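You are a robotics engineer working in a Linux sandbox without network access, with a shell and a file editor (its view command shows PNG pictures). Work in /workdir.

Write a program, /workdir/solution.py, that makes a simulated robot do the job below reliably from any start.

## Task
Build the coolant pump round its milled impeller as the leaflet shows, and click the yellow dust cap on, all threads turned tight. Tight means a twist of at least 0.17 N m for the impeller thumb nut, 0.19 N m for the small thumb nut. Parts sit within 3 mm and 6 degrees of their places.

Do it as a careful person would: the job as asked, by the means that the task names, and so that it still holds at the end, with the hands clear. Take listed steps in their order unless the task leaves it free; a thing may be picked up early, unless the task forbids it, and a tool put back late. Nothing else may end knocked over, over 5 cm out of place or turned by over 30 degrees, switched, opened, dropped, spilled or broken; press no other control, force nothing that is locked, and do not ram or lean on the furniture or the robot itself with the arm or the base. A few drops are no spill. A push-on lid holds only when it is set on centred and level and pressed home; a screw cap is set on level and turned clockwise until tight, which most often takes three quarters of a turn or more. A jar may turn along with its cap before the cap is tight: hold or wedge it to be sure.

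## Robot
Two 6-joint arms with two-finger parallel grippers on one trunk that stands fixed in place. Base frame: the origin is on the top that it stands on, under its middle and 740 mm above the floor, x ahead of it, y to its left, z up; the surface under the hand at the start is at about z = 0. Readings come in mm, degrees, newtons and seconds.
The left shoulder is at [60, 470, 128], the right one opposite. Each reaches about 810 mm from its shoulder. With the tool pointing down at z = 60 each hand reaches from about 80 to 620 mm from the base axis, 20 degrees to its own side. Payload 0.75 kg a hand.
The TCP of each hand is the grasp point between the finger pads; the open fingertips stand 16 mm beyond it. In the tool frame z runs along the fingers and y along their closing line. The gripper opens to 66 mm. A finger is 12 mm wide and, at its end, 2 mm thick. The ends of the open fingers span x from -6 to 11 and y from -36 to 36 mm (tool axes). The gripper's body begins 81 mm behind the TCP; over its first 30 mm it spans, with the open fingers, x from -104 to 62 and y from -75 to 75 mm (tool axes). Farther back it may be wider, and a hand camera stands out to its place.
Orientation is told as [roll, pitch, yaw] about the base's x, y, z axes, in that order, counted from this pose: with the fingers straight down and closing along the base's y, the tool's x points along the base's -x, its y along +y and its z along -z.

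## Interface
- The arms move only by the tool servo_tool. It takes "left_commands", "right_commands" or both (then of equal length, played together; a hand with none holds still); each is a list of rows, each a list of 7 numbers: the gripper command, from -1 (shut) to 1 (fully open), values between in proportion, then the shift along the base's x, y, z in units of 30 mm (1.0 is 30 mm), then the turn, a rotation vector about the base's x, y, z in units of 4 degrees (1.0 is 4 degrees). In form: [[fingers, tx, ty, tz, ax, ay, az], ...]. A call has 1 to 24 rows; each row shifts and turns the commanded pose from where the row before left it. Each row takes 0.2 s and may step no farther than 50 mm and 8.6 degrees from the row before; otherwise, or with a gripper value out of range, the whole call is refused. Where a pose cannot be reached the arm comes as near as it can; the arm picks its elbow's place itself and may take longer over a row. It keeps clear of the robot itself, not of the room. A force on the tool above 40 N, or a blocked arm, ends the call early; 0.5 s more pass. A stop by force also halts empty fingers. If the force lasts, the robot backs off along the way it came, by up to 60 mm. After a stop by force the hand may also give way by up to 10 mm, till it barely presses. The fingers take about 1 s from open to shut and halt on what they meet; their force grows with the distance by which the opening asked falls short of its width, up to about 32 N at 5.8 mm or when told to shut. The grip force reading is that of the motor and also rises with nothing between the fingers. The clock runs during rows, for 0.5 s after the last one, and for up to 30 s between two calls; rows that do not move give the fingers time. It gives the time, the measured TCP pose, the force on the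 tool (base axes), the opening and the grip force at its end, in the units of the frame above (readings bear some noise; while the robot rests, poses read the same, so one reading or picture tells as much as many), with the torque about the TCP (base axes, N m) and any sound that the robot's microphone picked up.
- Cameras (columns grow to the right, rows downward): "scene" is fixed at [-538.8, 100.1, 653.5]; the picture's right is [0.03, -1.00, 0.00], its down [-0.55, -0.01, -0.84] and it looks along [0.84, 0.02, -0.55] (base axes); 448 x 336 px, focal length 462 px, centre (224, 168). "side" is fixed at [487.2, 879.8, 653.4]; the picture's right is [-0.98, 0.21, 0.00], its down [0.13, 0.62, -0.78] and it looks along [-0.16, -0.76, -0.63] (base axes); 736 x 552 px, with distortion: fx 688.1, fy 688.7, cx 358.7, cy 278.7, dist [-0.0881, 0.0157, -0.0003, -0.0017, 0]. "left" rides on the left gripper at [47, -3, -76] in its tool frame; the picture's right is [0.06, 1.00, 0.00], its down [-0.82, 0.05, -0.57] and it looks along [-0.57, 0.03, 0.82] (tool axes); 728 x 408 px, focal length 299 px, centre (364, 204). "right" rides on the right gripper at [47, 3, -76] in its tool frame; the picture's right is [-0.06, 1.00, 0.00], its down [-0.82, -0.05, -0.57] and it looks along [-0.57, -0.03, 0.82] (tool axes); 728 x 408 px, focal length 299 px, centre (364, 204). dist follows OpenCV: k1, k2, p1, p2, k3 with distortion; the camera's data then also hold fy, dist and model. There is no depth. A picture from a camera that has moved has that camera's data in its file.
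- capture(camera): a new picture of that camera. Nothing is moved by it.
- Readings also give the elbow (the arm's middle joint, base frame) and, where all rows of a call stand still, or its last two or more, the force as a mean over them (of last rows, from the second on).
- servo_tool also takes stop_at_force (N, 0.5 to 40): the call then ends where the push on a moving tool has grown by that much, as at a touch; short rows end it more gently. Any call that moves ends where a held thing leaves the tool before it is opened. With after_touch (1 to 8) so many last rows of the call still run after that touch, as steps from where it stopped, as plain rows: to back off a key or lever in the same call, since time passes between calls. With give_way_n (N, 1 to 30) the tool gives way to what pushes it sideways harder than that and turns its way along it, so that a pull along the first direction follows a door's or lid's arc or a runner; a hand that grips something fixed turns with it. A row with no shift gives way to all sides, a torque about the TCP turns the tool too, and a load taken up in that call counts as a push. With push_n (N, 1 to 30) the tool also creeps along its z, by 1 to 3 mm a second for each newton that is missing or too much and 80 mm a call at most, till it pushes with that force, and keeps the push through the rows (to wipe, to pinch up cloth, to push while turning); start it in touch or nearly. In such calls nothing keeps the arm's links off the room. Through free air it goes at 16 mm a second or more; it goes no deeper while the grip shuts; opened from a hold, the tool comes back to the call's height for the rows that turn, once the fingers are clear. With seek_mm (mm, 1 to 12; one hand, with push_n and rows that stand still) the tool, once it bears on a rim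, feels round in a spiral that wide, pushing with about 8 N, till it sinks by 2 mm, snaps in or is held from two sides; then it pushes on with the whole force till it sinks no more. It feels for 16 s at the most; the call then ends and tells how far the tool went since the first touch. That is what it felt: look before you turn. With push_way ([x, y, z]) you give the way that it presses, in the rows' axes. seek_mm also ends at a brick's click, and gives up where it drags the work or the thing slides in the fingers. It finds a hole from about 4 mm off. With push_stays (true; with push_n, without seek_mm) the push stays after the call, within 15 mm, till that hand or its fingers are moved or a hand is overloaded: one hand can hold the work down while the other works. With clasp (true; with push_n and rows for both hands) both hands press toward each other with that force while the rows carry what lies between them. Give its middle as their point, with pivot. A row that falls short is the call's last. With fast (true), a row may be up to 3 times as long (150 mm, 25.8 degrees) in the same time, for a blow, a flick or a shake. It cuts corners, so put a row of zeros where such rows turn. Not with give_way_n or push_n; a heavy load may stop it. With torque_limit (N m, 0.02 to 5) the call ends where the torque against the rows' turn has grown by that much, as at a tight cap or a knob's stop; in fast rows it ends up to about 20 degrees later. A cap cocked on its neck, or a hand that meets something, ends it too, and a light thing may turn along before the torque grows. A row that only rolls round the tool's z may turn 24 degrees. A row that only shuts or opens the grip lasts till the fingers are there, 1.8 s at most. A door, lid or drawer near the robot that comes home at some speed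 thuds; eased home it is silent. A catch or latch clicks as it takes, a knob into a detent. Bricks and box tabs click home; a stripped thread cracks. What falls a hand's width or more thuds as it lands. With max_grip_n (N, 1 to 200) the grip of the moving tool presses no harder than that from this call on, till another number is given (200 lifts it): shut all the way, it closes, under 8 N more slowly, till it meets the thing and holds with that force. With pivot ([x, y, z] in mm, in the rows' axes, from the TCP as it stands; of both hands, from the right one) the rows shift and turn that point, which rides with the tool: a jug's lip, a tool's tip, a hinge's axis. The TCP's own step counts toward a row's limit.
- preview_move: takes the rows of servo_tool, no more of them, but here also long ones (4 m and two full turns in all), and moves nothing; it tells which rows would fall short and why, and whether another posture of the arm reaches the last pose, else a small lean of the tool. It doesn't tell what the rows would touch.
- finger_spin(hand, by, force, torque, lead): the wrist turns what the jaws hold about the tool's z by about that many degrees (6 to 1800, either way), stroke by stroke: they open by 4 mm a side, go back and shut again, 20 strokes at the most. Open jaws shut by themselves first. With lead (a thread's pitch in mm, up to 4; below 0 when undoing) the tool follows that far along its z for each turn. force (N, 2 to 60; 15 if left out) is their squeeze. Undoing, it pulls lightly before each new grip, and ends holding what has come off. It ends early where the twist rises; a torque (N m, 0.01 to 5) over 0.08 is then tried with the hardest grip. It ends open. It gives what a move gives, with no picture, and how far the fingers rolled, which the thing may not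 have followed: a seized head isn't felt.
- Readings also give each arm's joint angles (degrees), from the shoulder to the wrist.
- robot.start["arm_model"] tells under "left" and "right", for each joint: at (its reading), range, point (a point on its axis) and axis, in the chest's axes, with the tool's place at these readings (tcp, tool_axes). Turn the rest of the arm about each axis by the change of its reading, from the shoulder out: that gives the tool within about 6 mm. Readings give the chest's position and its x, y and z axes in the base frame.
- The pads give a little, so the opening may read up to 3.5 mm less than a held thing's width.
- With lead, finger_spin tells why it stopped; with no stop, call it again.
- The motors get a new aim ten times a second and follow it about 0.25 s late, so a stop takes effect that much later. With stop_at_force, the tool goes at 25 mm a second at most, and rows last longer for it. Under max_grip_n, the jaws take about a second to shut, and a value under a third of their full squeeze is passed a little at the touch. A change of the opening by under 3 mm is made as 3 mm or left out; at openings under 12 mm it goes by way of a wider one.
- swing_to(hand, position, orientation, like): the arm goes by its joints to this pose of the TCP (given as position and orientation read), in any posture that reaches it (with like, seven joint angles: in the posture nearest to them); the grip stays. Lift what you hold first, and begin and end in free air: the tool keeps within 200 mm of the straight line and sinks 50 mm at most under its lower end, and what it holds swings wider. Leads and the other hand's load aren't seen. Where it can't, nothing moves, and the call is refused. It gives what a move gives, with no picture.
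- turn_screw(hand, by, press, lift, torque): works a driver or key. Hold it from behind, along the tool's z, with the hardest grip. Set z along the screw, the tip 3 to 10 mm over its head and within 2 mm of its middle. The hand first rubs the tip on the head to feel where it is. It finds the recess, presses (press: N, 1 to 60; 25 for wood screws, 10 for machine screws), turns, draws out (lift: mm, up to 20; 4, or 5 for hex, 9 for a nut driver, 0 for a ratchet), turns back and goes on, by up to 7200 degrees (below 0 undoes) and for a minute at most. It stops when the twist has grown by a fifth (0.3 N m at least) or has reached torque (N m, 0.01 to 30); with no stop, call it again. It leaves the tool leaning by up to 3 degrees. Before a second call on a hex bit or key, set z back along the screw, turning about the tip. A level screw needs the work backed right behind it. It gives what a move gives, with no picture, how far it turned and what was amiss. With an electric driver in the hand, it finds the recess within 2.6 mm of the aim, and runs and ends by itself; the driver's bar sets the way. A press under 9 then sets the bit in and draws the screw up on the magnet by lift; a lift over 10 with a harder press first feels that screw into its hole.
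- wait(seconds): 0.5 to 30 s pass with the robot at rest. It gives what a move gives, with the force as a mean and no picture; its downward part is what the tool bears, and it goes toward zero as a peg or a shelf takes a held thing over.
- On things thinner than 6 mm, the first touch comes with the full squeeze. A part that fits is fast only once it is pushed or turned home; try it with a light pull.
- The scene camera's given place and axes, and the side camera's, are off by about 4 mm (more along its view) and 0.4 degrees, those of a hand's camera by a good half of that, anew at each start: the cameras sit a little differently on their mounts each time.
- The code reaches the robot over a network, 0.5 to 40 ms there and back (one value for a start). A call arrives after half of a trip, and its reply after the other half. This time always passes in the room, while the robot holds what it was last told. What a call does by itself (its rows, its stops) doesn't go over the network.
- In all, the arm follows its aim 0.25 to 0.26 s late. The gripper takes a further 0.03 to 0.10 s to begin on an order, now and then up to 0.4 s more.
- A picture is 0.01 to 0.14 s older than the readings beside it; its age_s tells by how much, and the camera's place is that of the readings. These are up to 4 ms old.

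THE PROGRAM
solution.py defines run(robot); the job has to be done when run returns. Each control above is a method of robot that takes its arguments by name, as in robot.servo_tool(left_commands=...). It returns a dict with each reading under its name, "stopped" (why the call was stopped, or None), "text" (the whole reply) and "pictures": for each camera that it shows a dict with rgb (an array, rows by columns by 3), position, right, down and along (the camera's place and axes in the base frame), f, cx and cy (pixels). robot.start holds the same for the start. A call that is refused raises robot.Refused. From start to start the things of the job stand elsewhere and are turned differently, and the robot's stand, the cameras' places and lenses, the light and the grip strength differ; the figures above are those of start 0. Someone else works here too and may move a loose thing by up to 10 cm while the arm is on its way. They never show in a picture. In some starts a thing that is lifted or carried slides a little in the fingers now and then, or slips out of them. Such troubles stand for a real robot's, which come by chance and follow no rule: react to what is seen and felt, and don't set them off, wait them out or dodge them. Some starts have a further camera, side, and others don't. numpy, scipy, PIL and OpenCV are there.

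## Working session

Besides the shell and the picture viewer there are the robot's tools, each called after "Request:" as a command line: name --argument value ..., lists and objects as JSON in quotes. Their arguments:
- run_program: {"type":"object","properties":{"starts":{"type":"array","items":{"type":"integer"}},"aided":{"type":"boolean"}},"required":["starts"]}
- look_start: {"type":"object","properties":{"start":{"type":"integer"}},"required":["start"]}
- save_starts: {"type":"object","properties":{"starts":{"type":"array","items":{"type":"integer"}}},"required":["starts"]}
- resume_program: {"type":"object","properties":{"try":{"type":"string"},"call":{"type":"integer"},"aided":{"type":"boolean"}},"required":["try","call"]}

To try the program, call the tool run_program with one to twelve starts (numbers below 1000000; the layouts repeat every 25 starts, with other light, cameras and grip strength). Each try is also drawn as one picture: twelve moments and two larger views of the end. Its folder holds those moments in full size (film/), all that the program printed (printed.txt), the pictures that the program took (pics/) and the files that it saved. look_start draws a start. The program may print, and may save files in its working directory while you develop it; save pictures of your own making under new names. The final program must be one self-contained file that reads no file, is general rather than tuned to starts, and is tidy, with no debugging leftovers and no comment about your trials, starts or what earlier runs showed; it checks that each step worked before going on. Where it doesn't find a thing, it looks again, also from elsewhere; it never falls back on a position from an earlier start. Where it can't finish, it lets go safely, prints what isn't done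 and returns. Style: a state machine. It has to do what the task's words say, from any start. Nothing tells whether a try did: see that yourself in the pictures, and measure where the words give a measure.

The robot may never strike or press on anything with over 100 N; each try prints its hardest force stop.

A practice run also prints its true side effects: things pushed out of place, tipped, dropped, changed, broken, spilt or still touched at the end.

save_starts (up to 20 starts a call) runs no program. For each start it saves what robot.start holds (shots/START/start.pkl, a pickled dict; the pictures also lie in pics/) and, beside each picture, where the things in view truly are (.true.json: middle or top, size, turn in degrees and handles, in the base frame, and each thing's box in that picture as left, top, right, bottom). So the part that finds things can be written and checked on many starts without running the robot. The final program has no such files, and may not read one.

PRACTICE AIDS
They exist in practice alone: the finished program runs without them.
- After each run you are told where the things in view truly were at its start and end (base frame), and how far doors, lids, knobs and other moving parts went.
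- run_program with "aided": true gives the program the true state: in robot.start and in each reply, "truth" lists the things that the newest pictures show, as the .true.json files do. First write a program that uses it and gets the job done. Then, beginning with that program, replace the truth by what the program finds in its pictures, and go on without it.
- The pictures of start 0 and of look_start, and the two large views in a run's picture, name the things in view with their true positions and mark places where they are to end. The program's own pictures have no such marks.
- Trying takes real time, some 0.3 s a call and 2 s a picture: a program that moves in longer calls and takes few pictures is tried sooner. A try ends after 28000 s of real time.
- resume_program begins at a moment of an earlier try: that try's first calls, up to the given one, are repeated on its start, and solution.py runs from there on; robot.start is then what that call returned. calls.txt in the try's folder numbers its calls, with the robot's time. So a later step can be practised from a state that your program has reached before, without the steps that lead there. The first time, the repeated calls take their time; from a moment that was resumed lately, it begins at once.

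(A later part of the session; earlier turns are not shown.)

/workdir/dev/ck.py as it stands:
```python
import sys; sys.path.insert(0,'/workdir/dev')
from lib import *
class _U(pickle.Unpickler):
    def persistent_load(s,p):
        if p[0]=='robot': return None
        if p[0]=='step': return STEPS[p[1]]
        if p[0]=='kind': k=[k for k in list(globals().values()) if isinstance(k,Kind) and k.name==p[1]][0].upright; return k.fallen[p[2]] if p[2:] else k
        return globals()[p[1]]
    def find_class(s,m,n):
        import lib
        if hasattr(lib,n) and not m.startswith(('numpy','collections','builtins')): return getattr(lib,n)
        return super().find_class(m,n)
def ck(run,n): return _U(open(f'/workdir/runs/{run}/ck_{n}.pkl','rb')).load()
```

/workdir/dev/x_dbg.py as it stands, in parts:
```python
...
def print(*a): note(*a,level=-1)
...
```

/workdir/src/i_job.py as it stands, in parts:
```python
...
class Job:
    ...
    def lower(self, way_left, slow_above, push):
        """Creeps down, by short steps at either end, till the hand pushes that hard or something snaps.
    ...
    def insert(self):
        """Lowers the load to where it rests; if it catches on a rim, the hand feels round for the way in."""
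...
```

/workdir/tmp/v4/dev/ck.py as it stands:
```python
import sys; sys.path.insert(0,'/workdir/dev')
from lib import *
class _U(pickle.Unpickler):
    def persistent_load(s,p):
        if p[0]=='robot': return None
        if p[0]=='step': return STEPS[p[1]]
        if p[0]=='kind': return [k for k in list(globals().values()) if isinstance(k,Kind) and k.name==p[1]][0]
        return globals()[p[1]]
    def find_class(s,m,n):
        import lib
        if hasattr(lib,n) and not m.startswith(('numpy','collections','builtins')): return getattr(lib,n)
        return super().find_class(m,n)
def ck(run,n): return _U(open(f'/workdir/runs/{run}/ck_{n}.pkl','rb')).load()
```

```bash
cd /workdir; for d in runs/054*; do echo "$d back_off $(grep -a -c '== back_off' $d/log.txt) sought $(grep -a -c 'sought' $d/log.txt) search $(grep -a -c '== search' $d/log.txt) retake $(grep -a -c '== retake' $d/log.txt) setdown $(grep -a -c '== set_down' $d/log.txt) checks $(grep -a -c 'CHECK' $d/log.txt) stopped $(grep -a -c 'stopped:' $d/log.txt) pedFalse $(grep -a -c 'pedestal False' $d/log.txt) wrongw $(grep -a -c 'wrong width' $d/log.txt) recentre $(grep -a -c recentre $d/log.txt) findped $(grep -a -c '== find_pedestal' $d/log.txt)"; done; grep -a -h "CHECK" runs/054*/log.txt | awk '{for(i=1;i<=NF;i++) if($i=="share"){s=$(i+1); n=$(i+3)}; if (s<0.55|| n<20) print}' | cut -c1-170 | head -30
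```

```text
runs/054_start44003 back_off 2 sought 0 search 0 retake 0 setdown 1 checks 12 stopped 4 pedFalse 0 wrongw 0 recentre 16 findped 1
runs/054_start44015 back_off 1 sought 1 search 0 retake 0 setdown 2 checks 13 stopped 5 pedFalse 1 wrongw 0 recentre 11 findped 1
runs/054_start47000 back_off 2 sought 0 search 0 retake 0 setdown 0 checks 12 stopped 4 pedFalse 0 wrongw 0 recentre 10 findped 1
runs/054_start47002 back_off 3 sought 1 search 0 retake 0 setdown 0 checks 12 stopped 5 pedFalse 0 wrongw 0 recentre 9 findped 1
runs/054_start47005 back_off 0 sought 0 search 1 retake 0 setdown 2 checks 12 stopped 4 pedFalse 0 wrongw 0 recentre 14 findped 1
runs/054_start47007 back_off 2 sought 0 search 1 retake 0 setdown 2 checks 12 stopped 4 pedFalse 0 wrongw 0 recentre 10 findped 1
runs/054_start47008 back_off 0 sought 0 search 1 retake 0 setdown 0 checks 13 stopped 4 pedFalse 0 wrongw 0 recentre 11 findped 1
runs/054_start47009 back_off 1 sought 1 search 0 retake 1 setdown 3 checks 14 stopped 5 pedFalse 0 wrongw 0 recentre 28 findped 1
runs/054_start47011 back_off 0 sought 2 search 0 retake 0 setdown 2 checks 12 stopped 6 pedFalse 0 wrongw 0 recentre 13 findped 1
runs/054_start47013 back_off 0 sought 1 search 1 retake 0 setdown 2 checks 12 stopped 5 pedFalse 0 wrongw 0 recentre 13 findped 1
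runs/054_start47016 back_off 1 sought 0 search 1 retake 0 setdown 1 checks 12 stopped 4 pedFalse 1 wrongw 0 recentre 8 findped 1
runs/054_start47019 back_off 0 sought 1 search 1 retake 0 setdown 2 checks 12 stopped 6 pedFalse 0 wrongw 0 recentre 8 findped 1
0 [235]  CHECK dowel pin share 0.41 n 24 [ 0.6  0.2  0.3  0.7 -0.  -0. ] seat 0.41 others 0.33
0 [167]  CHECK dowel pin share 0.54 n 24 [-0.   0.  -0.1 -0.2 -0.   0. ] seat 0.54 others 0.35
0 [279]  CHECK impeller share 0.54 n 64 [ 0.1  0.2 -0.3  0.1  0.1 -0. ] seat 0.54 others 0.36
0 [174]  CHECK dowel pin share 0.21 n 14 [-0.1  0.1  5.7 -0.2 -0.1 -0. ] seat 0.00 others 0.21
0 [205]  CHECK dowel pin share 0.53 n 24 [-0.4 -0.2  0.3  0.7 -0.3 -0. ] seat 0.53 others 0.57
```

```bash
cd /workdir; for d in runs/054*; do grep -a -E "tighten|Tight" $d/log.txt | awk '/tighten/{printf "%s ", $NF} /Tight/{printf "| "}'; echo; done; grep -a -E "^\S+ \[(44[0-9]|45[0-2])\]" runs/054_start47009/log.txt | cut -c1-220 | head -40; sed -n '/def torque/,/+8p/p' src/e_arm.py | head -20
```

```text
0.290 0.304 | 0.273 0.321 | 0.273 0.266 0.313 | 0.325 0.355 | 
0.231 0.260 0.340 | 0.275 0.335 | 0.277 0.346 | 0.266 0.296 | 
0.279 0.338 | 0.323 0.311 | 0.312 0.309 | 0.297 0.406 | 
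0.320 0.323 | 0.325 0.333 | 0.288 0.349 | 0.303 0.298 | 
0.309 0.293 | 0.326 0.337 | 0.088 0.108 0.097 0.057 0.068 0.311 0.337 | 0.252 0.291 | 
0.347 0.369 | 0.199 0.281 0.320 | 0.270 0.323 | 0.310 0.331 | 
0.292 0.314 | 0.283 0.295 | 0.292 0.348 | 0.342 0.352 | 
0.136 0.134 0.110 0.104 0.135 0.141 0.102 0.113 0.141 0.077 0.062 0.187 0.099 0.136 0.116 0.157 0.196 0.253 0.253 | 0.302 0.307 | 0.254 0.222 0.309 0.332 | 0.292 0.311 | 
0.277 0.305 | 0.265 0.324 | 0.303 0.340 | 0.288 0.311 | 
0.326 0.311 | 0.318 0.313 | 0.270 0.291 | 0.253 0.322 | 
0.261 0.272 | 0.252 0.267 0.313 | 0.318 0.256 | 0.312 0.312 | 
0.285 0.297 | 0.316 0.317 | 0.297 0.314 | 0.270 0.296 | 
1 [440]   stroke 2285 tip [-0.1  3.   5.4] j6 -50 w 20.3 Tq 0.02 [0.2, 5.7, 7.7] [ 0.   0.4 -0.2 -5.5 -2.3  7. ]
1 [441]   stroke 2386 tip [ 3.1 -0.6  5.1] j6 50 w 20.3 Tq 0.06 [2.6, 7.8, -0.2] [-4.5  0.3 -0.1 -8.3 -2.   6.8]
2 [442]   stopped: stopped in row 6 (left hand): the torque grew by the amount asked; the commanded pose is now the measured one
1 [442]   stroke 2410 tip [ 2.3 -1.2  4.8] j6 74 w 20.5 Tq -0.01 [-0.9, 2.8, -0.3] [-1.2  1.3  1.3  1.4 -0.6 -1. ]
1 [444]   tighten j6 75.9 Tq 0.187
1 [445]   tighten j6 79.2 Tq 0.099
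1 [446]   tighten j6 81.7 Tq 0.136
1 [447]   tighten j6 84.1 Tq 0.116
1 [448]   tighten j6 86.3 Tq 0.157
1 [449]   tighten j6 88.6 Tq 0.196
1 [450]   tighten j6 91.2 Tq 0.253
1 [451]   tighten j6 93.4 Tq 0.253
-1 [451] Tight: impeller thumb nut, 0.25 N m, 6.7 turns
0 [451] == release impeller thumb nut t=528
    def torque(self):
        """The twist with which the hand's load resists a clockwise turn."""
        return -float(np.dot(self.reply[self.hand + "_wrist_torque"], self.linkage.forward(self.angles)[:3, 2]))

    @property
    def push(self):
        """The force with which the hand presses down."""
        return self.reply[self.hand + "_ft_force"][2]

    def droop(self, angles):
        elbow, wrist, T = self.linkage.joints(angles)
        elbow, wrist, tool = (norm((point - self.linkage.shoulder)[:2]) for point in (elbow, wrist, T[:3, 3]))
        elbow *= np.sign(angles[1] + bearing(self.linkage.upper[::-2]))
        weight = self.load.kind.weight if self.load else 0
        return np.array([0, -0.0028 * wrist - weight * tool / 2300,
                         -0.00115 * (wrist - elbow) - weight * (tool - elbow) / 4000, 0, -0.06, 0])

    def play(self, angles):
        radius = norm((self.linkage.joints(angles)[1] - self.linkage.shoulder)[:2])
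        return np.array([0.12, 0.27 + 0.0019 * radius, 0.46, 0.1, 0.24, 0.16])
```

```bash
cd /workdir; sed -n '/^class Arm/,$p' src/e_arm.py
```

```text
class Arm:
    """One arm. Poses are true ones, as far as the calibration knows; angles are those of the motors.

    A soft joint with friction rests off its aim: by its droop, and by its play times slack, which is
    1 or -1 after it has moved, less after its aim has turned back, and more while it presses on something.
    """

    FINE = np.array([0.04, 0.08, 0.05, 0.04, 0.04, 0.12])
    LOWEST = np.array([-172, -100, 30, -170, 10, -168])
    HIGHEST = np.array([172, 68, 168, 170, 122, 168])
    OPEN = 66.0

    def __init__(self, robot, hand, calibration):
        self.robot, self.hand, self.calibration = robot, hand, calibration
        self.number = list(MOUNTS).index(hand)
        self.linkage = Linkage(robot.start["arm_model"][hand], np.array(robot.start["chest position"], float))
        self.angles, self.trim = np.zeros(6), np.zeros(6)       # trim is what the model of the droop misses
        self.opening, self.mount, self.calibrated = self.OPEN, MOUNTS[hand], False
        self.load, self.held = None, None       # the thing in the fingers, and its pose in the tool frame
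        self.view = None                        # a picture with open fingers, for judging what others would show
        self.snapped = False                    # whether something has been heard to snap home
        self.take_readings(robot.start)
        self.aim, self.adrift = self.angles + self.droop(self.angles), True

    def take_readings(self, reply):
        axes = Rotation.from_euler("xyz", reply[self.hand + "_orientation"], degrees=True).as_matrix() @ DOWN
        before, self.angles = self.angles, self.linkage.solve(pose(reply[self.hand + "_position"], axes))
        self.calibration.joints_moved(self, np.abs(self.angles - before) > self.FINE)
        self.width, self.reply = reply[self.hand + "_width"], reply
        self.snapped |= any(line.startswith("heard") and "snap" in line for line in reply.get("text", "").splitlines())

    def pose_at(self, angles):
        offsets, foot = self.calibration.errors(self)
        return foot @ self.linkage.forward(angles + offsets)

    def angles_for(self, T):
        offsets, foot = self.calibration.errors(self)
        return self.linkage.solve(inverse(foot) @ T) - offsets

    def allows(self, angles):
        within = ((angles > self.LOWEST) & (angles < self.HIGHEST)).all(-1)
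        return within & (angles[..., 2] < 177 + 0.41 * angles[..., 1])

    @property
    def pose(self):
        return self.pose_at(self.angles)

    def miss(self, T, point):
        """The way from a point of the tool to where it is at pose T."""
        return carry(T, point) - carry(self.pose, point)

    @property
    def torque(self):
        """The twist with which the hand's load resists a clockwise turn."""
        return -float(np.dot(self.reply[self.hand + "_wrist_torque"], self.linkage.forward(self.angles)[:3, 2]))

    @property
    def push(self):
        """The force with which the hand presses down."""
        return self.reply[self.hand + "_ft_force"][2]

    def droop(self, angles):
        elbow, wrist, T = self.linkage.joints(angles)
        elbow, wrist, tool = (norm((point - self.linkage.shoulder)[:2]) for point in (elbow, wrist, T[:3, 3]))
        elbow *= np.sign(angles[1] + bearing(self.linkage.upper[::-2]))
        weight = self.load.kind.weight if self.load else 0
        return np.array([0, -0.0028 * wrist - weight * tool / 2300,
                         -0.00115 * (wrist - elbow) - weight * (tool - elbow) / 4000, 0, -0.06, 0])

    def play(self, angles):
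        radius = norm((self.linkage.joints(angles)[1] - self.linkage.shoulder)[:2])
        return np.array([0.12, 0.27 + 0.0019 * radius, 0.46, 0.1, 0.24, 0.16])

    def aim_for(self, angles, slack):
        return angles + self.droop(angles) + self.trim + slack * self.play(angles)

    @property
    def slack(self):
        return (self.aim - self.aim_for(self.angles, 0)) / self.play(self.angles)

    def balls(self, angles, width, load=True):
        """The middles and radii of balls that fill the arm, the hand and its load, for a list of angles."""
        offsets, foot = self.calibration.errors(self)
        elbow, wrist, T = self.linkage.joints(np.asarray(angles) + offsets)
        hand = hand_balls(width)
        if load and self.load:
            part = self.load.kind.balls()
            hand = np.vstack([hand, np.c_[carry(self.held, part[:, :3]), part[:, 3]]])
        along = np.linspace(0, 1, 6)[:, None]
        middles = np.concatenate([hand[:, :3] @ np.swapaxes(T[:, :3, :3], 1, 2) + T[:, None, :3, 3],
                                  elbow[:, None] * (1 - along) + wrist[:, None] * along], 1)
        return carry(foot, middles), np.r_[hand[:, 3], np.full(6, 38.0)]

    def look(self):
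        return self.mounted(Picture(self.robot.capture(camera=self.hand)["pictures"][self.hand]))

    def mounted(self, picture, width=None):
        """Gives a picture of this hand's camera its place, and masks the fingers."""
        picture.camera, picture.doubt = self.pose @ self.mount, (2, 0.4, 0.4) if self.calibrated else (15, 4, 4)
        covered = np.zeros_like(picture.free)
        for outline in finger_outlines(width or self.width):
            cv2.fillPoly(covered, [np.round(picture.project(carry(inverse(self.mount), outline))).astype(np.int32)], 1)
        picture.free = 1 - cv2.dilate(covered, np.ones((7, 7), np.uint8))
        return picture

    def find_mount(self, picture):
        """Finds from the open fingers' outlines how the camera sits on the hand. Tells whether it did."""
        picture.free[:] = 1
        for shift in itertools.product((0, -4, 4), repeat=3):
            fit = picture.fit(fingers_shape(self.width), inverse(shifted(MOUNTS[self.hand], shift)),
                              (2, 2, 2, 0.25, 0.25, 0.25), reaches=(20, 10, 5, 2.5, 1.5))
            if fit.share > 0.75:
                self.mount = inverse(fit.T)
                self.view = self.mounted(picture)
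                note("mount", self.hand, shift, fit.share, self.mount[:3, 3] - MOUNTS[self.hand][:3, 3])  #dbg
                return True
        return False

    def anchor(self):
        """Makes the robot's aim known again after a call that ended early, without moving the arm."""
        if self.adrift:
            aim = self.aim_for(self.angles, 0)
            T = self.linkage.forward(aim)
            orientation = Rotation.from_matrix(T[:3, :3] @ DOWN).as_euler("xyz", degrees=True)
            try:
                reply = self.robot.swing_to(hand=self.hand, position=T[:3, 3].tolist(),
                                            orientation=orientation.tolist(),
                                            like=list(self.reply[self.hand + "_joint angles"]))
            except self.robot.Refused:
                return
            self.take_readings(reply)
            self.aim, self.adrift = aim, bool(reply["stopped"])

    def rows(self, aims):
        poses = self.linkage.forward(np.array(aims))
        return [[self.opening / 33 - 1, *((B[:3, 3] - A[:3, 3]) / 30).tolist(),
                 *(rotvec(B[:3, :3] @ A[:3, :3].T) / 4).tolist()] for A, B in zip(poses, poses[1:])]

    def reaches(self, path):
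        """Asks the robot whether it can go through a list of angles."""
        self.anchor()
        path = np.array([self.angles, *path])[np.unique(np.linspace(0, len(path), 25).round().astype(int))]
        rows = self.rows([self.aim, *(self.aim_for(b, np.sign(b - a)) for a, b in zip(path, path[1:]))])
        text = self.robot.preview_move(**{self.hand + "_commands": rows})["text"]
        if "fall short" in text: note("  preview", text[:260].replace("\n", " "))  #dbg
        return "fall short" not in text

    def send(self, aims, told=np.zeros(6), way=np.zeros(6), **options):
        """Takes the aim through a list of angles, so that the joints move as told, at last in the given way.

        Tells whether the call ran to its end.
        """
        start = self.angles
        reply = self.robot.servo_tool(**{self.hand + "_commands": self.rows([self.aim, *aims])}, **options)
        self.take_readings(reply)
        self.calibration.joints_moved(self, np.abs(told) > self.FINE)
        if reply["stopped"] or "short by" in reply["text"]:
            note("  stopped:", reply["stopped"] or [l[:400] for l in reply["text"].splitlines() if "short by" in l], level=2 if options else 0)  #dbg
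            self.aim, self.adrift = self.angles, True
            self.check_load()
            return False
        JOINTS.append((SPY.n, self.hand, self.aim, aims[-1], start, self.angles, told, self.trim, self.droop(self.angles), self.reply[self.hand + "_ft_force"], len(aims)))  #dbg
        self.aim = aims[-1]
        free = (np.abs(told) > 0.1) & (np.abs(self.angles - start - told) < 0.4 * np.abs(told))
        limit = 0.1 + 0.4 * self.play(self.angles)
        self.trim = np.clip(self.trim + free * (self.aim - self.aim_for(self.angles, way)), -limit, limit)
        self.check_load()
        return True

    def check_load(self):
        left = "held thing left" in (self.reply["stopped"] or "")
        if self.load and (left or self.width < 0.4 * self.load.kind.width):
            raise Trouble(f"the {self.load.kind.name} has slipped out of the fingers")

    def bridge(self, start, end, shift=46, turn=8):
        """Angles from start to end that lie a row apart at most."""
        step = step_between(*self.linkage.forward(np.array([start, end])))
        return list(np.linspace(start, end, int(max(norm(step[:3]) / shift, norm(step[3:]) / turn)) + 2)[1:])

    def follow(self, path):
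        """Takes the joints through a list of angles, making up for the play wherever one turns back."""
        self.anchor()
        path = list(path)
        while path:
            start, slack, reached, aims = self.angles, np.clip(self.slack, -1, 1), self.angles, []
            while path and len(aims) < 20:
                step = path.pop(0) - reached
                moving = np.abs(step) > self.FINE
                slack, reached = np.where(moving, np.sign(step), slack), reached + step * moving
                aims += self.bridge(aims[-1] if aims else self.aim, self.aim_for(reached, slack))
            if not self.send(aims[:24], reached - start, slack):
                return False
        return True

    def sweep(self, stations):
        """A smooth list of angles through the stations, a row apart.

        A stretched arm goes slowly, for its joints' friction reads as a large force on the tool.
        """
        stations = np.array([self.angles, *stations])
        legs = [np.linspace(a, b, 12, endpoint=False) for a, b in zip(stations, stations[1:])]
        fine = np.vstack([*legs, stations[-1]])
        poses = self.linkage.forward(fine)
        shifts = norm(np.diff(poses[:, :3, 3], axis=0), axis=1)
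        turns = norm(rotvec(poses[1:, :3, :3] @ np.swapaxes(poses[:-1, :3, :3], 1, 2)), axis=1)
        paces = np.interp(fine[1:, 2], (43, 56), (10, 40))
        rows = np.r_[0, np.cumsum(np.maximum(shifts / paces, turns / 7) + 1e-9)]
        marks = np.linspace(0, 1, int(rows[-1]) + 3)
        marks = rows[-1] * np.interp(marks, (0, marks[1], marks[-2], 1), (0, marks[1] / 2, (marks[-2] + 1) / 2, 1))
        return np.array([np.interp(marks[1:], rows, column) for column in fine.T]).T

    def glide(self, T, pace=12.0):
        """Goes to a pose along a straight line, by pace mm a row."""
        start = self.pose
        step = step_between(start, T)
        count = int(max(norm(step[:3]) / pace, norm(step[3:]) / 6)) + 1
        return self.follow([self.angles_for(nudge(start, step * (k + 1) / count)) for k in range(count)])

    def rise(self, height, pace=10.0):
        """Goes straight up till the tool is that high."""
        goal = shifted(self.pose, [0, 0, height - self.pose[2, 3]])
        for _ in range(3):
            if self.pose[2, 3] < height - 5:
                self.glide(goal, pace)

    def creep(self, step, pace=3.0):
        """Shifts the tool without turning it. Only the waist's play is made up for, so that this
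        is exact as long as the tool goes on sinking."""
        self.anchor()
        goal = self.angles_for(shifted(self.pose, step))
        now, then = self.linkage.forward(np.array([self.angles, goal]))[:, :3, 3]
        step, told, slack = then - now, goal - self.angles, self.slack[0]
        if abs(told[0]) > self.FINE[0] and np.sign(told[0]) * slack < 1:
            loose = np.radians((np.sign(told[0]) - slack) * self.play(goal)[0])
            step += np.cross(UP, now - self.linkage.shoulder) * loose
        start, count = self.linkage.forward(self.aim), min(int(norm(step) / pace) + 1, 24)
        return self.send([self.linkage.solve(shifted(start, step * (k + 1) / count)) for k in range(count)],
                         told, np.sign(told))

    def ease(self, slack=0.9):
        """Takes back so much of the aim that the tool no longer presses."""
        self.anchor()
        self.send(self.bridge(self.aim, self.aim_for(self.angles, np.clip(self.slack, -slack, slack)), shift=4))

    def twist(self, by, pace=23.0, **options):
        """Turns the last joint alone, by pace degrees a row; clockwise from above is positive."""
        self.anchor()
        turn = np.array([0, 0, 0, 0, 0, by])
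        aims = np.linspace(self.aim, self.aim + turn, int(abs(by) / pace) + 2)[1:]
        return self.send(aims, turn, np.sign(turn), **options)

    def seek(self, force):
        """Lets the robot feel round for the hole beneath the load, and push it in."""
        self.send([self.aim], push_n=force, seek_mm=3, push_way=[0, 0, -1])
        self.aim, self.adrift = self.aim_for(self.angles, 0), True

    def grip(self, opening, force=200):
        self.opening = float(np.clip(opening, 0, self.OPEN))
        self.send([self.aim], max_grip_n=force)
```

```bash
cd /workdir; for d in runs/054*; do echo $d $(grep -a stroke $d/log.txt | sed 's/.*\[\([^]]*\)\]$/\1/' | awk '{a+=$4; b+=$6; if(($4<0?-$4:$4)>m)m=($4<0?-$4:$4)} END{printf "j4 mean %.1f max %.1f j6 %.1f", a/NR,m,b/NR}'); done; grep -a -E "stroke|== screw|plan " runs/054_start47009/log.txt | cut -c1-150 | sed -n '8,60p'; ls runs/054_start47009/pics | head -3
```

```text
runs/054_start44003 j4 mean -0.3 max 3.5 j6 2.4
runs/054_start44015 j4 mean -0.8 max 3.7 j6 3.0
runs/054_start47000 j4 mean -0.6 max 3.6 j6 2.7
runs/054_start47002 j4 mean -0.6 max 2.6 j6 3.2
runs/054_start47005 j4 mean -0.2 max 3.3 j6 2.5
runs/054_start47007 j4 mean -0.8 max 4.4 j6 2.9
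runs/054_start47008 j4 mean -0.7 max 4.6 j6 3.0
runs/054_start47009 j4 mean -2.9 max 11.4 j6 4.6
runs/054_start47011 j4 mean -0.9 max 3.4 j6 3.1
runs/054_start47013 j4 mean -0.5 max 3.0 j6 3.6
runs/054_start47016 j4 mean -0.7 max 3.5 j6 3.2
runs/054_start47019 j4 mean -0.3 max 3.1 j6 2.1
1 [145]  plan left lean -16 direct True [-80.6  41.5  61.8   0.5  57.1 -19.2] [ 165.9 -109.8    5. ]
0 [181]  plan left lean -8 direct True [-75.9  39.7  64.1  -3.1  64.  -13.1] [194.6 -69.    5. ]
1 [184]  plan left lean -8 direct True [-75.8  39.7  64.1  -3.3  64.  -13.1] [195.3 -68.8   4.6]
0 [219]  plan left lean 0 direct True [  1.4   2.4 126.3  -4.6  47.3   9.3] [362.  475.6  -2.1]
1 [222]  plan left lean 0 direct True [  3.7   0.4 128.6  -4.6  47.   24.5] [350.6 488.   -1.1]
1 [225]  plan left lean 0 direct True [  3.8   0.4 128.6  -4.6  47.   22.9] [350.5 488.3  -1. ]
0 [278]  plan left lean -8 direct False [-24.1  47.2  56.1  -5.4  64.7   4.3] [588.3 225.6  -0.6]
1 [281]  plan left lean -8 direct False [-22.7  44.5  61.3  -5.6  62.2   5.8] [583.4 241.9  -1.5]
0 [307]  plan left lean 0 direct True [-72.2   2.1 130.7  -4.6  42.9   1. ] [146.1 192.4   0. ]
1 [310]  plan left lean 0 direct True [-72.6   2.4 130.8  -4.6  42.6   0.6] [144.4 191.6  -1.6]
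0 [338] == screw impeller thumb nut t=355
1 [340]   stroke 209 tip [-0.2 -1.5  8.7] j6 149 w 20.3 Tq 0.04 [3.7, 2.9, 0.5] [ 1.5  0.3  0.7 -7.   1.2 10.7]
1 [348]   stroke 509 tip [-0.4 -2.6  8.8] j6 149 w 20.3 Tq 0.07 [2.3, 7.9, -0.4] [-2.3  0.2  0.  -7.3  2.   8.2]
1 [357]   stroke 808 tip [-0.1 -1.1  7.9] j6 149 w 20.9 Tq -0.03 [3.2, 4.2, -4.6] [-1.2 -0.4  0.4 -9.7  2.   9. ]
0 [381] == screw impeller thumb nut t=0
1 [383]   stroke 1018 tip [ 0.4 -0.3  4.2] j6 149 w 20.9 Tq 0.04 [4.7, 0.0, 2.4] [ 1.6  0.5  0.4 -3.3  0.9  7.5]
1 [391]   stroke 1317 tip [-1.  -4.8  7.4] j6 149 w 20.0 Tq 0.04 [6.3, 0.4, -6.2] [-2.5 -0.2 -0.2 -9.2  4.2  9.6]
1 [399]   stroke 1616 tip [-0.1 -2.2  5.3] j6 150 w 20.3 Tq 0.11 [5.2, 2.5, -6.7] [-1.9 -0.3  0.4 -8.2  1.9  6.5]
1 [408]   stroke 1915 tip [-1.2 -4.8  4. ] j6 149 w 19.8 Tq 0.02 [5.6, 4.0, -9.3] [ -3.2  -0.3   0.3 -11.4   3.7   9.2]
1 [417]   stroke 1955 tip [-1.4  0.9  4.6] j6 -109 w 20.3 Tq 0.04 [1.4, 3.3, -0.6] [ 1.  -0.2  0.2 -6.8  0.5  9. ]
1 [418]   stroke 2055 tip [1.8 1.7 4.3] j6 -9 w 20.3 Tq 0.15 [2.4, 6.7, -3.8] [-1.2 -0.1 -0.2 -6.4 -1.5  8.4]
1 [430]   stroke 2155 tip [ 0.6 -2.5  3.8] j6 119 w 20.3 Tq -0.00 [6.3, 0.8, -1.4] [-2.5 -0.3  0.2 -9.4  1.7  8.3]
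1 [431]   stroke 2186 tip [-0.6 -2.3  3.9] j6 150 w 20.3 Tq 0.01 [0.0, 10.1, -10.6] [-1.6 -0.4  0.5 -8.9  1.6  8.3]
1 [440]   stroke 2285 tip [-0.1  3.   5.4] j6 -50 w 20.3 Tq 0.02 [0.2, 5.7, 7.7] [ 0.   0.4 -0.2 -5.5 -2.3  7. ]
1 [441]   stroke 2386 tip [ 3.1 -0.6  5.1] j6 50 w 20.3 Tq 0.06 [2.6, 7.8, -0.2] [-4.5  0.3 -0.1 -8.3 -2.   6.8]
1 [442]   stroke 2410 tip [ 2.3 -1.2  4.8] j6 74 w 20.5 Tq -0.01 [-0.9, 2.8, -0.3] [-1.2  1.3  1.3  1.4 -0.6 -1. ]
0 [455]  plan left lean 0 direct True [ -34.4   28.2   85.5   -4.6   62.3 -113.4] [410.6 206.   -3. ]
1 [459]  plan left lean 0 direct True [ -33.2   25.9   89.    -4.5   61.1 -113.1] [405.6 219.9  -0.9]
0 [503]  plan right lean 0 direct False [ 67.7  -6.6 137.9  -6.   48.4  -6. ] [ 160.3 -245.3    1.1]
1 [509]  plan right lean 0 direct False [ 68.5  -6.8 138.4  -6.   48.   -4.7] [ 156.2 -245.6   -0.3]
0 [536]  plan left lean -16 direct True [-121.4   43.4   59.9    0.7   57.2  -19.9] [-240.7  -44.2    0. ]
1 [543]  plan left lean -16 direct True [-121.1   45.    56.7    0.7   58.8  -20. ] [-241.2  -51.4    1.1]
0 [581]  plan right lean 8 direct False [117.1  38.9  72.3 -10.5  75.2 -33. ] [-135.   -21.4    1.3]
1 [588]  plan right lean 8 direct False [116.8  39.8  71.1 -10.5  75.5 -33.3] [-134.1  -17.1   -0.7]
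0 [616]  plan left lean 0 direct True [-86.   41.3  65.5  -4.5  69.  -12.8] [ 91.5 -59.4   0. ]
1 [622]  plan left lean 0 direct True [-86.1  41.5  65.1  -4.5  69.2 -13. ] [ 90.6 -60.3   0.8]
0 [651] == screw small thumb nut t=780
1 [653]   stroke 163 tip [-0.2  0.9 13.9] j6 149 w 23.2 Tq 0.04 [1.1, -3.6, 4.6] [ 0.5  0.4  0.6 -0.4 -1.1  2.1]
1 [659]   stroke 461 tip [-0.5  0.9 12.8] j6 149 w 23.2 Tq 0.08 [-1.1, 0.0, 0.1] [0.8 0.3 0.1 0.2 0.  4.7]
1 [665]   stroke 761 tip [-0.7  1.5 12. ] j6 149 w 23.4 Tq 0.07 [-3.3, 2.8, -0.4] [ 0.9  0.2  0.1  1.7 -0.2  3. ]
1 [672]   stroke 1059 tip [ 0.2 -0.  11.9] j6 149 w 23.2 Tq 0.07 [0.8, -2.4, -0.2] [ 0.2 -0.3 -0.1 -0.5  0.   4. ]
1 [678]   stroke 1359 tip [-0.2  0.8 12.5] j6 149 w 23.2 Tq 0.08 [3.2, -6.1, 0.6] [ 0.5 -0.2 -0.2  0.1  0.2  4.4]
1 [685]   stroke 1658 tip [ 0.5 -0.4  9.7] j6 149 w 23.2 Tq 0.04 [-3.4, 3.1, -0.2] [ 0.4  0.3 -0.4  0.1 -0.6  4.7]
1 [691]   stroke 1957 tip [ 0.3 -0.3 10.1] j6 150 w 23.2 Tq 0.03 [2.0, -3.3, 2.5] [ 1.1  0.2  0.  -1.2 -1.2  1.7]
1 [698]   stroke 2099 tip [-0.3  1.7 10.5] j6 -7 w 23.2 Tq 0.04 [-3.4, 3.8, -1.2] [ 1.6  0.3  0.1  0.6 -3.1  2.1]
1 [699]   stroke 2170 tip [ 0.6  1.1 10.2] j6 64 w 23.2 Tq -0.14 [-4.2, 6.5, 0.0] [ 0.5  1.1  0.9 -1.2 -0.6 -1. ]
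0 [706]  plan left lean 0 direct True [-77.5  32.4  81.6  -4.5  62.   -4.2] [160.2  -5.    1. ]
1 [709]  plan left lean 0 direct True [-77.4  32.6  81.2  -4.5  62.2  -4.2] [160.8  -6.3   0.8]
0 [738] == screw small thumb nut t=898
1 [740]   stroke 203 tip [ 0.1 -1.  12.3] j6 149 w 23.2 Tq -0.00 [7.3, -7.1, 1.3] [-0.9  0.5  0.5 -3.3  2.6  2.7]
1 [746]   stroke 502 tip [ 0.7  0.6 11.7] j6 149 w 23.2 Tq 0.03 [4.3, -4.5, 2.0] [-0.1  0.3  0.2 -2.4  0.4  2.5]
1 [753]   stroke 801 tip [ 0.3 -0.9 12.7] j6 149 w 23.2 Tq 0.03 [3.7, -3.8, 0.7] [-0.1 -0.1 -0.2 -3.1  1.5  4.2]
1 [759]   stroke 1100 tip [ 0.4 -0.9 12.4] j6 149 w 23.2 Tq 0.02 [3.3, -2.5, -0.2] [-0.  -0.1 -0.2 -2.8  1.   5.5]
000_left.json
000_left.png
000_right.json
```

```bash
cd /workdir; ls runs/054_start47009 | grep -v "^ck_" ; grep -a -n -E "stopped|sought|preview|== back_off" runs/054_start47009/log.txt | cut -c1-220 | head; python3 - <<'E'
import sys; sys.path.insert(0,'/workdir/dev')
from ck import *
import os
f=[x for x in os.listdir('runs/054_start47009') if 'oint' in x.lower()]
print(f)
J=pickle.load(open('runs/054_start47009/'+f[0],'rb'))
for n,h,a0,a1,s,e,told,trim,droop,F,k in J:
    if h=='left' and (n<340 and (n%6==0 or n>300)): print(n,k,(a1-e-droop).round(2),e.round(0))
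E
```

```text
calls.txt
cams.pkl
film
film.png
joints.pkl
log.txt
pics
printed.txt
solution.py
247:0 [251] == back_off impeller t=0
389:2 [442]   stopped: stopped in row 6 (left hand): the torque grew by the amount asked; the commanded pose is now the measured one
504:2 [573]   stopped: stopped in row 1 (left hand): it sank and bears again, or is held from two sides; the commanded pose is now the measured one
505:0 [573]   sought [-0.2 -1.2 -0.9] [-2.4, 2.0, 0.6] ["left joints allow a turn about the tool's z of: [130.0, -210.0]", 'the left tool went since the first touch: [0.0, -0.2, -20.7]', 'stopped in row 1 (left hand): it
580:2 [699]   stopped: stopped in row 16 (left hand): the torque grew by the amount asked; the commanded pose is now the measured one
633:2 [785]   stopped: stopped in row 15 (left hand): the torque grew by the amount asked; the commanded pose is now the measured one
685:2 [872]   stopped: stopped in row 18 (left hand): the torque grew by the amount asked; the commanded pose is now the measured one
['joints.pkl']
18 1 [0.11 1.   0.29 0.31 0.14 0.29] [-51.   7.  89.  -0.  83.  78.]
42 4 [ 0.16  0.92  0.51 -0.05 -0.18  0.11] [ 1. 22. 97. -5. 57. -1.]
48 1 [-0.15  0.83 -0.05  0.01  0.14 -0.26] [ 1. 25. 98. -5. 54.  0.]
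54 17 [-0.04  0.89  0.69 -0.17 -0.18  0.11] [-58.  10.  90.  -5.  76.  -0.]
66 2 [ 0.02  1.16  0.22 -0.12  0.12 -0.07] [-58.  12.  97.  -5.  67.   0.]
72 3 [ 0.13  1.22  0.25 -0.27  0.02  0.23] [-58.  14. 101.  -5.  61.   0.]
78 2 [ 0.15  1.75  0.5  -0.45 -0.54  0.51] [-58.  16. 102.  -5.  57.   1.]
90 5 [ 0.17  1.1  -0.11  0.3   0.24 -0.4 ] [-17. -14. 147.  -5.  43.  -3.]
96 1 [ 0.36  1.05 -0.13  0.13  0.21  0.11] [-17. -12. 148.  -5.  40.  -3.]
102 13 [-0.05  0.96 -0.47  0.06  0.03  0.  ] [-58.  11.  90.  -5.  77.   0.]
114 2 [0.39 0.79 0.42 0.1  0.03 0.32] [-58.  13.  96.  -5.  68.   1.]
120 3 [0.46 0.91 0.32 0.09 0.   0.39] [-58.  15. 100.  -5.  62.   1.]
126 1 [0.29 0.96 0.14 0.14 0.21 0.22] [-58.  16. 101.  -6.  60.   2.]
138 5 [ 0.47  0.82  0.65 -0.07 -0.11  0.68] [-80.  40.  64.  -0.  56. -19.]
144 3 [ 0.3  -1.19  0.24 -0.17  0.31  0.25] [-82.  27.  70.   1.  63. -20.]
168 1 [ 0.7   0.93  0.13 -0.35  0.14  0.82] [-52.   9. 107.  -2.  47.  -9.]
174 2 [ 0.73  1.14  0.1  -0.4  -0.13  1.01] [-52.  10. 108.  -2.  45.  -9.]
180 9 [ 0.54 -0.83 -0.97 -0.39  0.32  0.99] [-52.   5. 100.  -2.  57.  -9.]
186 6 [ 0.56  1.15 -0.68 -0.1   0.23  0.48] [-76.  37.  62.  -3.  70. -13.]
192 2 [ 0.51  1.08  0.35 -0.07  0.23  0.77] [-76.  39.  65.  -4.  64. -13.]
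204 3 [ 0.81  0.82  0.43 -0.1  -0.24  0.79] [-60.   1. 115.  -5.  54.  -1.]
216 2 [ 0.25  0.9   0.38 -0.04 -0.23  0.29] [-60.   3. 118.  -6.  49.  -1.]
228 1 [ 0.45  1.53 -0.37 -0.15  0.02  0.36] [  4.  -4. 127.  -5.  53.  23.]
234 1 [ 0.47  1.34 -0.67 -0.17  0.4   0.28] [  4.   1. 128.  -5.  48.  23.]
246 2 [ 0.84  1.29  0.06 -0.03  0.08  0.81] [-58.  10.  92.  -5.  74. -17.]
252 7 [ 0.63 -0.92 -0.57 -0.12  0.34  0.98] [-59.   9.  88.  -5.  79. -18.]
258 3 [ 0.87  1.06  0.21 -0.15  0.26  0.63] [-58.  10.  92.  -5.  74. -17.]
270 3 [0.8  0.99 0.31 0.08 0.18 0.59] [-58.  12.  97.  -5.  67. -16.]
276 1 [ 0.59  0.78  0.03 -0.1   0.09  0.58] [-58.  13.  99.  -5.  64. -16.]
288 5 [ 0.19  2.   -1.57  0.29  1.   -0.08] [-23.  44.  60.  -6.  64.   6.]
294 5 [ 0.29 -0.87 -1.74  0.07  0.63  0.34] [-23.  40.  60.  -6.  68.   6.]
300 3 [ 1.23  0.37  0.61 -0.15  0.11  1.26] [-74.  -5. 136.  -2.  36. -17.]
301 3 [ 1.27  0.43  0.67 -0.4   0.06  1.5 ] [-74.  -4. 137.  -2.  35. -17.]
302 3 [ 1.26  0.44  0.65 -0.37  0.07  1.38] [-73.  -3. 137.  -2.  33. -16.]
303 2 [ 1.25  0.3   0.68 -0.36  0.17  1.36] [-73.  -3. 137.  -2.  33. -16.]
304 2 [ 1.19  0.8   0.79 -0.26 -0.22  1.12] [-73.  -3. 138.  -2.  32. -16.]
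305 2 [ 0.8   0.26  0.7  -0.8  -0.07  1.72] [-74.  -3. 138.  -2.  32. -17.]
306 1 [ 1.16  0.18  0.55 -0.65  0.37  1.81] [-74.  -2. 138.  -2.  32. -17.]
307 5 [ 1.19 -1.44 -0.25 -0.45  0.6   1.75] [-75.  -8. 134.  -2.  41. -18.]
309 4 [ 1.27  0.45 -0.41 -0.15  0.57  1.31] [-73.  -8. 126.  -5.  58.   0.]
312 3 [0.9  0.71 0.49 0.36 0.1  0.37] [-73.  -4. 127.  -5.  53.   1.]
313 1 [ 0.88  0.52  0.66  0.38 -0.13  0.49] [-73.  -3. 128.  -5.  51.   0.]
314 5 [ 1.05  0.35  0.76  0.1  -0.16  0.93] [-72.  -1. 129.  -5.  49.   1.]
316 3 [ 0.53  0.32  0.72  0.17 -0.02  0.36] [-73.  -0. 129.  -5.  47.   1.]
317 4 [ 0.9   0.08  0.99  0.13 -0.13  0.75] [-73.   1. 130.  -5.  45.   1.]
318 3 [ 1.02  0.19  0.87  0.11 -0.12  0.99] [-72.   2. 131.  -5.  44.   2.]
319 1 [ 0.99  0.22  0.75  0.26 -0.04  0.84] [-72.   2. 131.  -6.  43.   2.]
320 1 [0.93 0.13 0.73 0.3  0.15 0.64] [-72.   2. 131.  -6.  43.   2.]
322 4 [ 1.04 -1.15 -0.32 -0.1   0.63  0.85] [-73.  -1. 129.  -5.  48.   1.]
323 4 [ 1.37 -1.27 -0.44 -0.27  0.93  1.51] [-73.  -4. 126.  -5.  54.   1.]
326 15 [ 0.88  1.08 -0.82  0.07  0.64  0.91] [-58.   9.  92.  -6.  75. -61.]
328 2 [ 0.9   0.9   0.46 -0.04  0.22  0.93] [-58.  10.  93.  -5.  73. -61.]
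329 1 [ 0.89  0.88  0.65 -0.27  0.02  0.83] [-58.  10.  94.  -5.  72. -60.]
330 3 [ 1.11  0.88  0.44 -0.27  0.25  0.94] [-58.  10.  95.  -5.  70. -60.]
331 2 [ 1.11  0.93  0.32 -0.27  0.31  0.93] [-58.  10.  96.  -5.  70. -59.]
333 2 [ 1.11  0.89  0.42 -0.22  0.33  0.93] [-58.  11.  96.  -5.  69. -59.]
335 2 [ 1.07  0.92  0.37 -0.27  0.26  0.91] [-58.  11.  97.  -5.  68. -59.]
337 3 [ 0.24  1.07  0.29 -0.37  0.32  0.4 ] [-58.  11.  97.  -5.  68. -60.]
338 2 [ 0.27  1.13  0.37 -0.63  0.21  0.63] [-58.  11.  98.  -5.  67. -60.]
339 2 [ 0.29  0.61  0.16 -0.26  0.19  0.68] [-58.  11.  98.  -5.  67. -60.]
```

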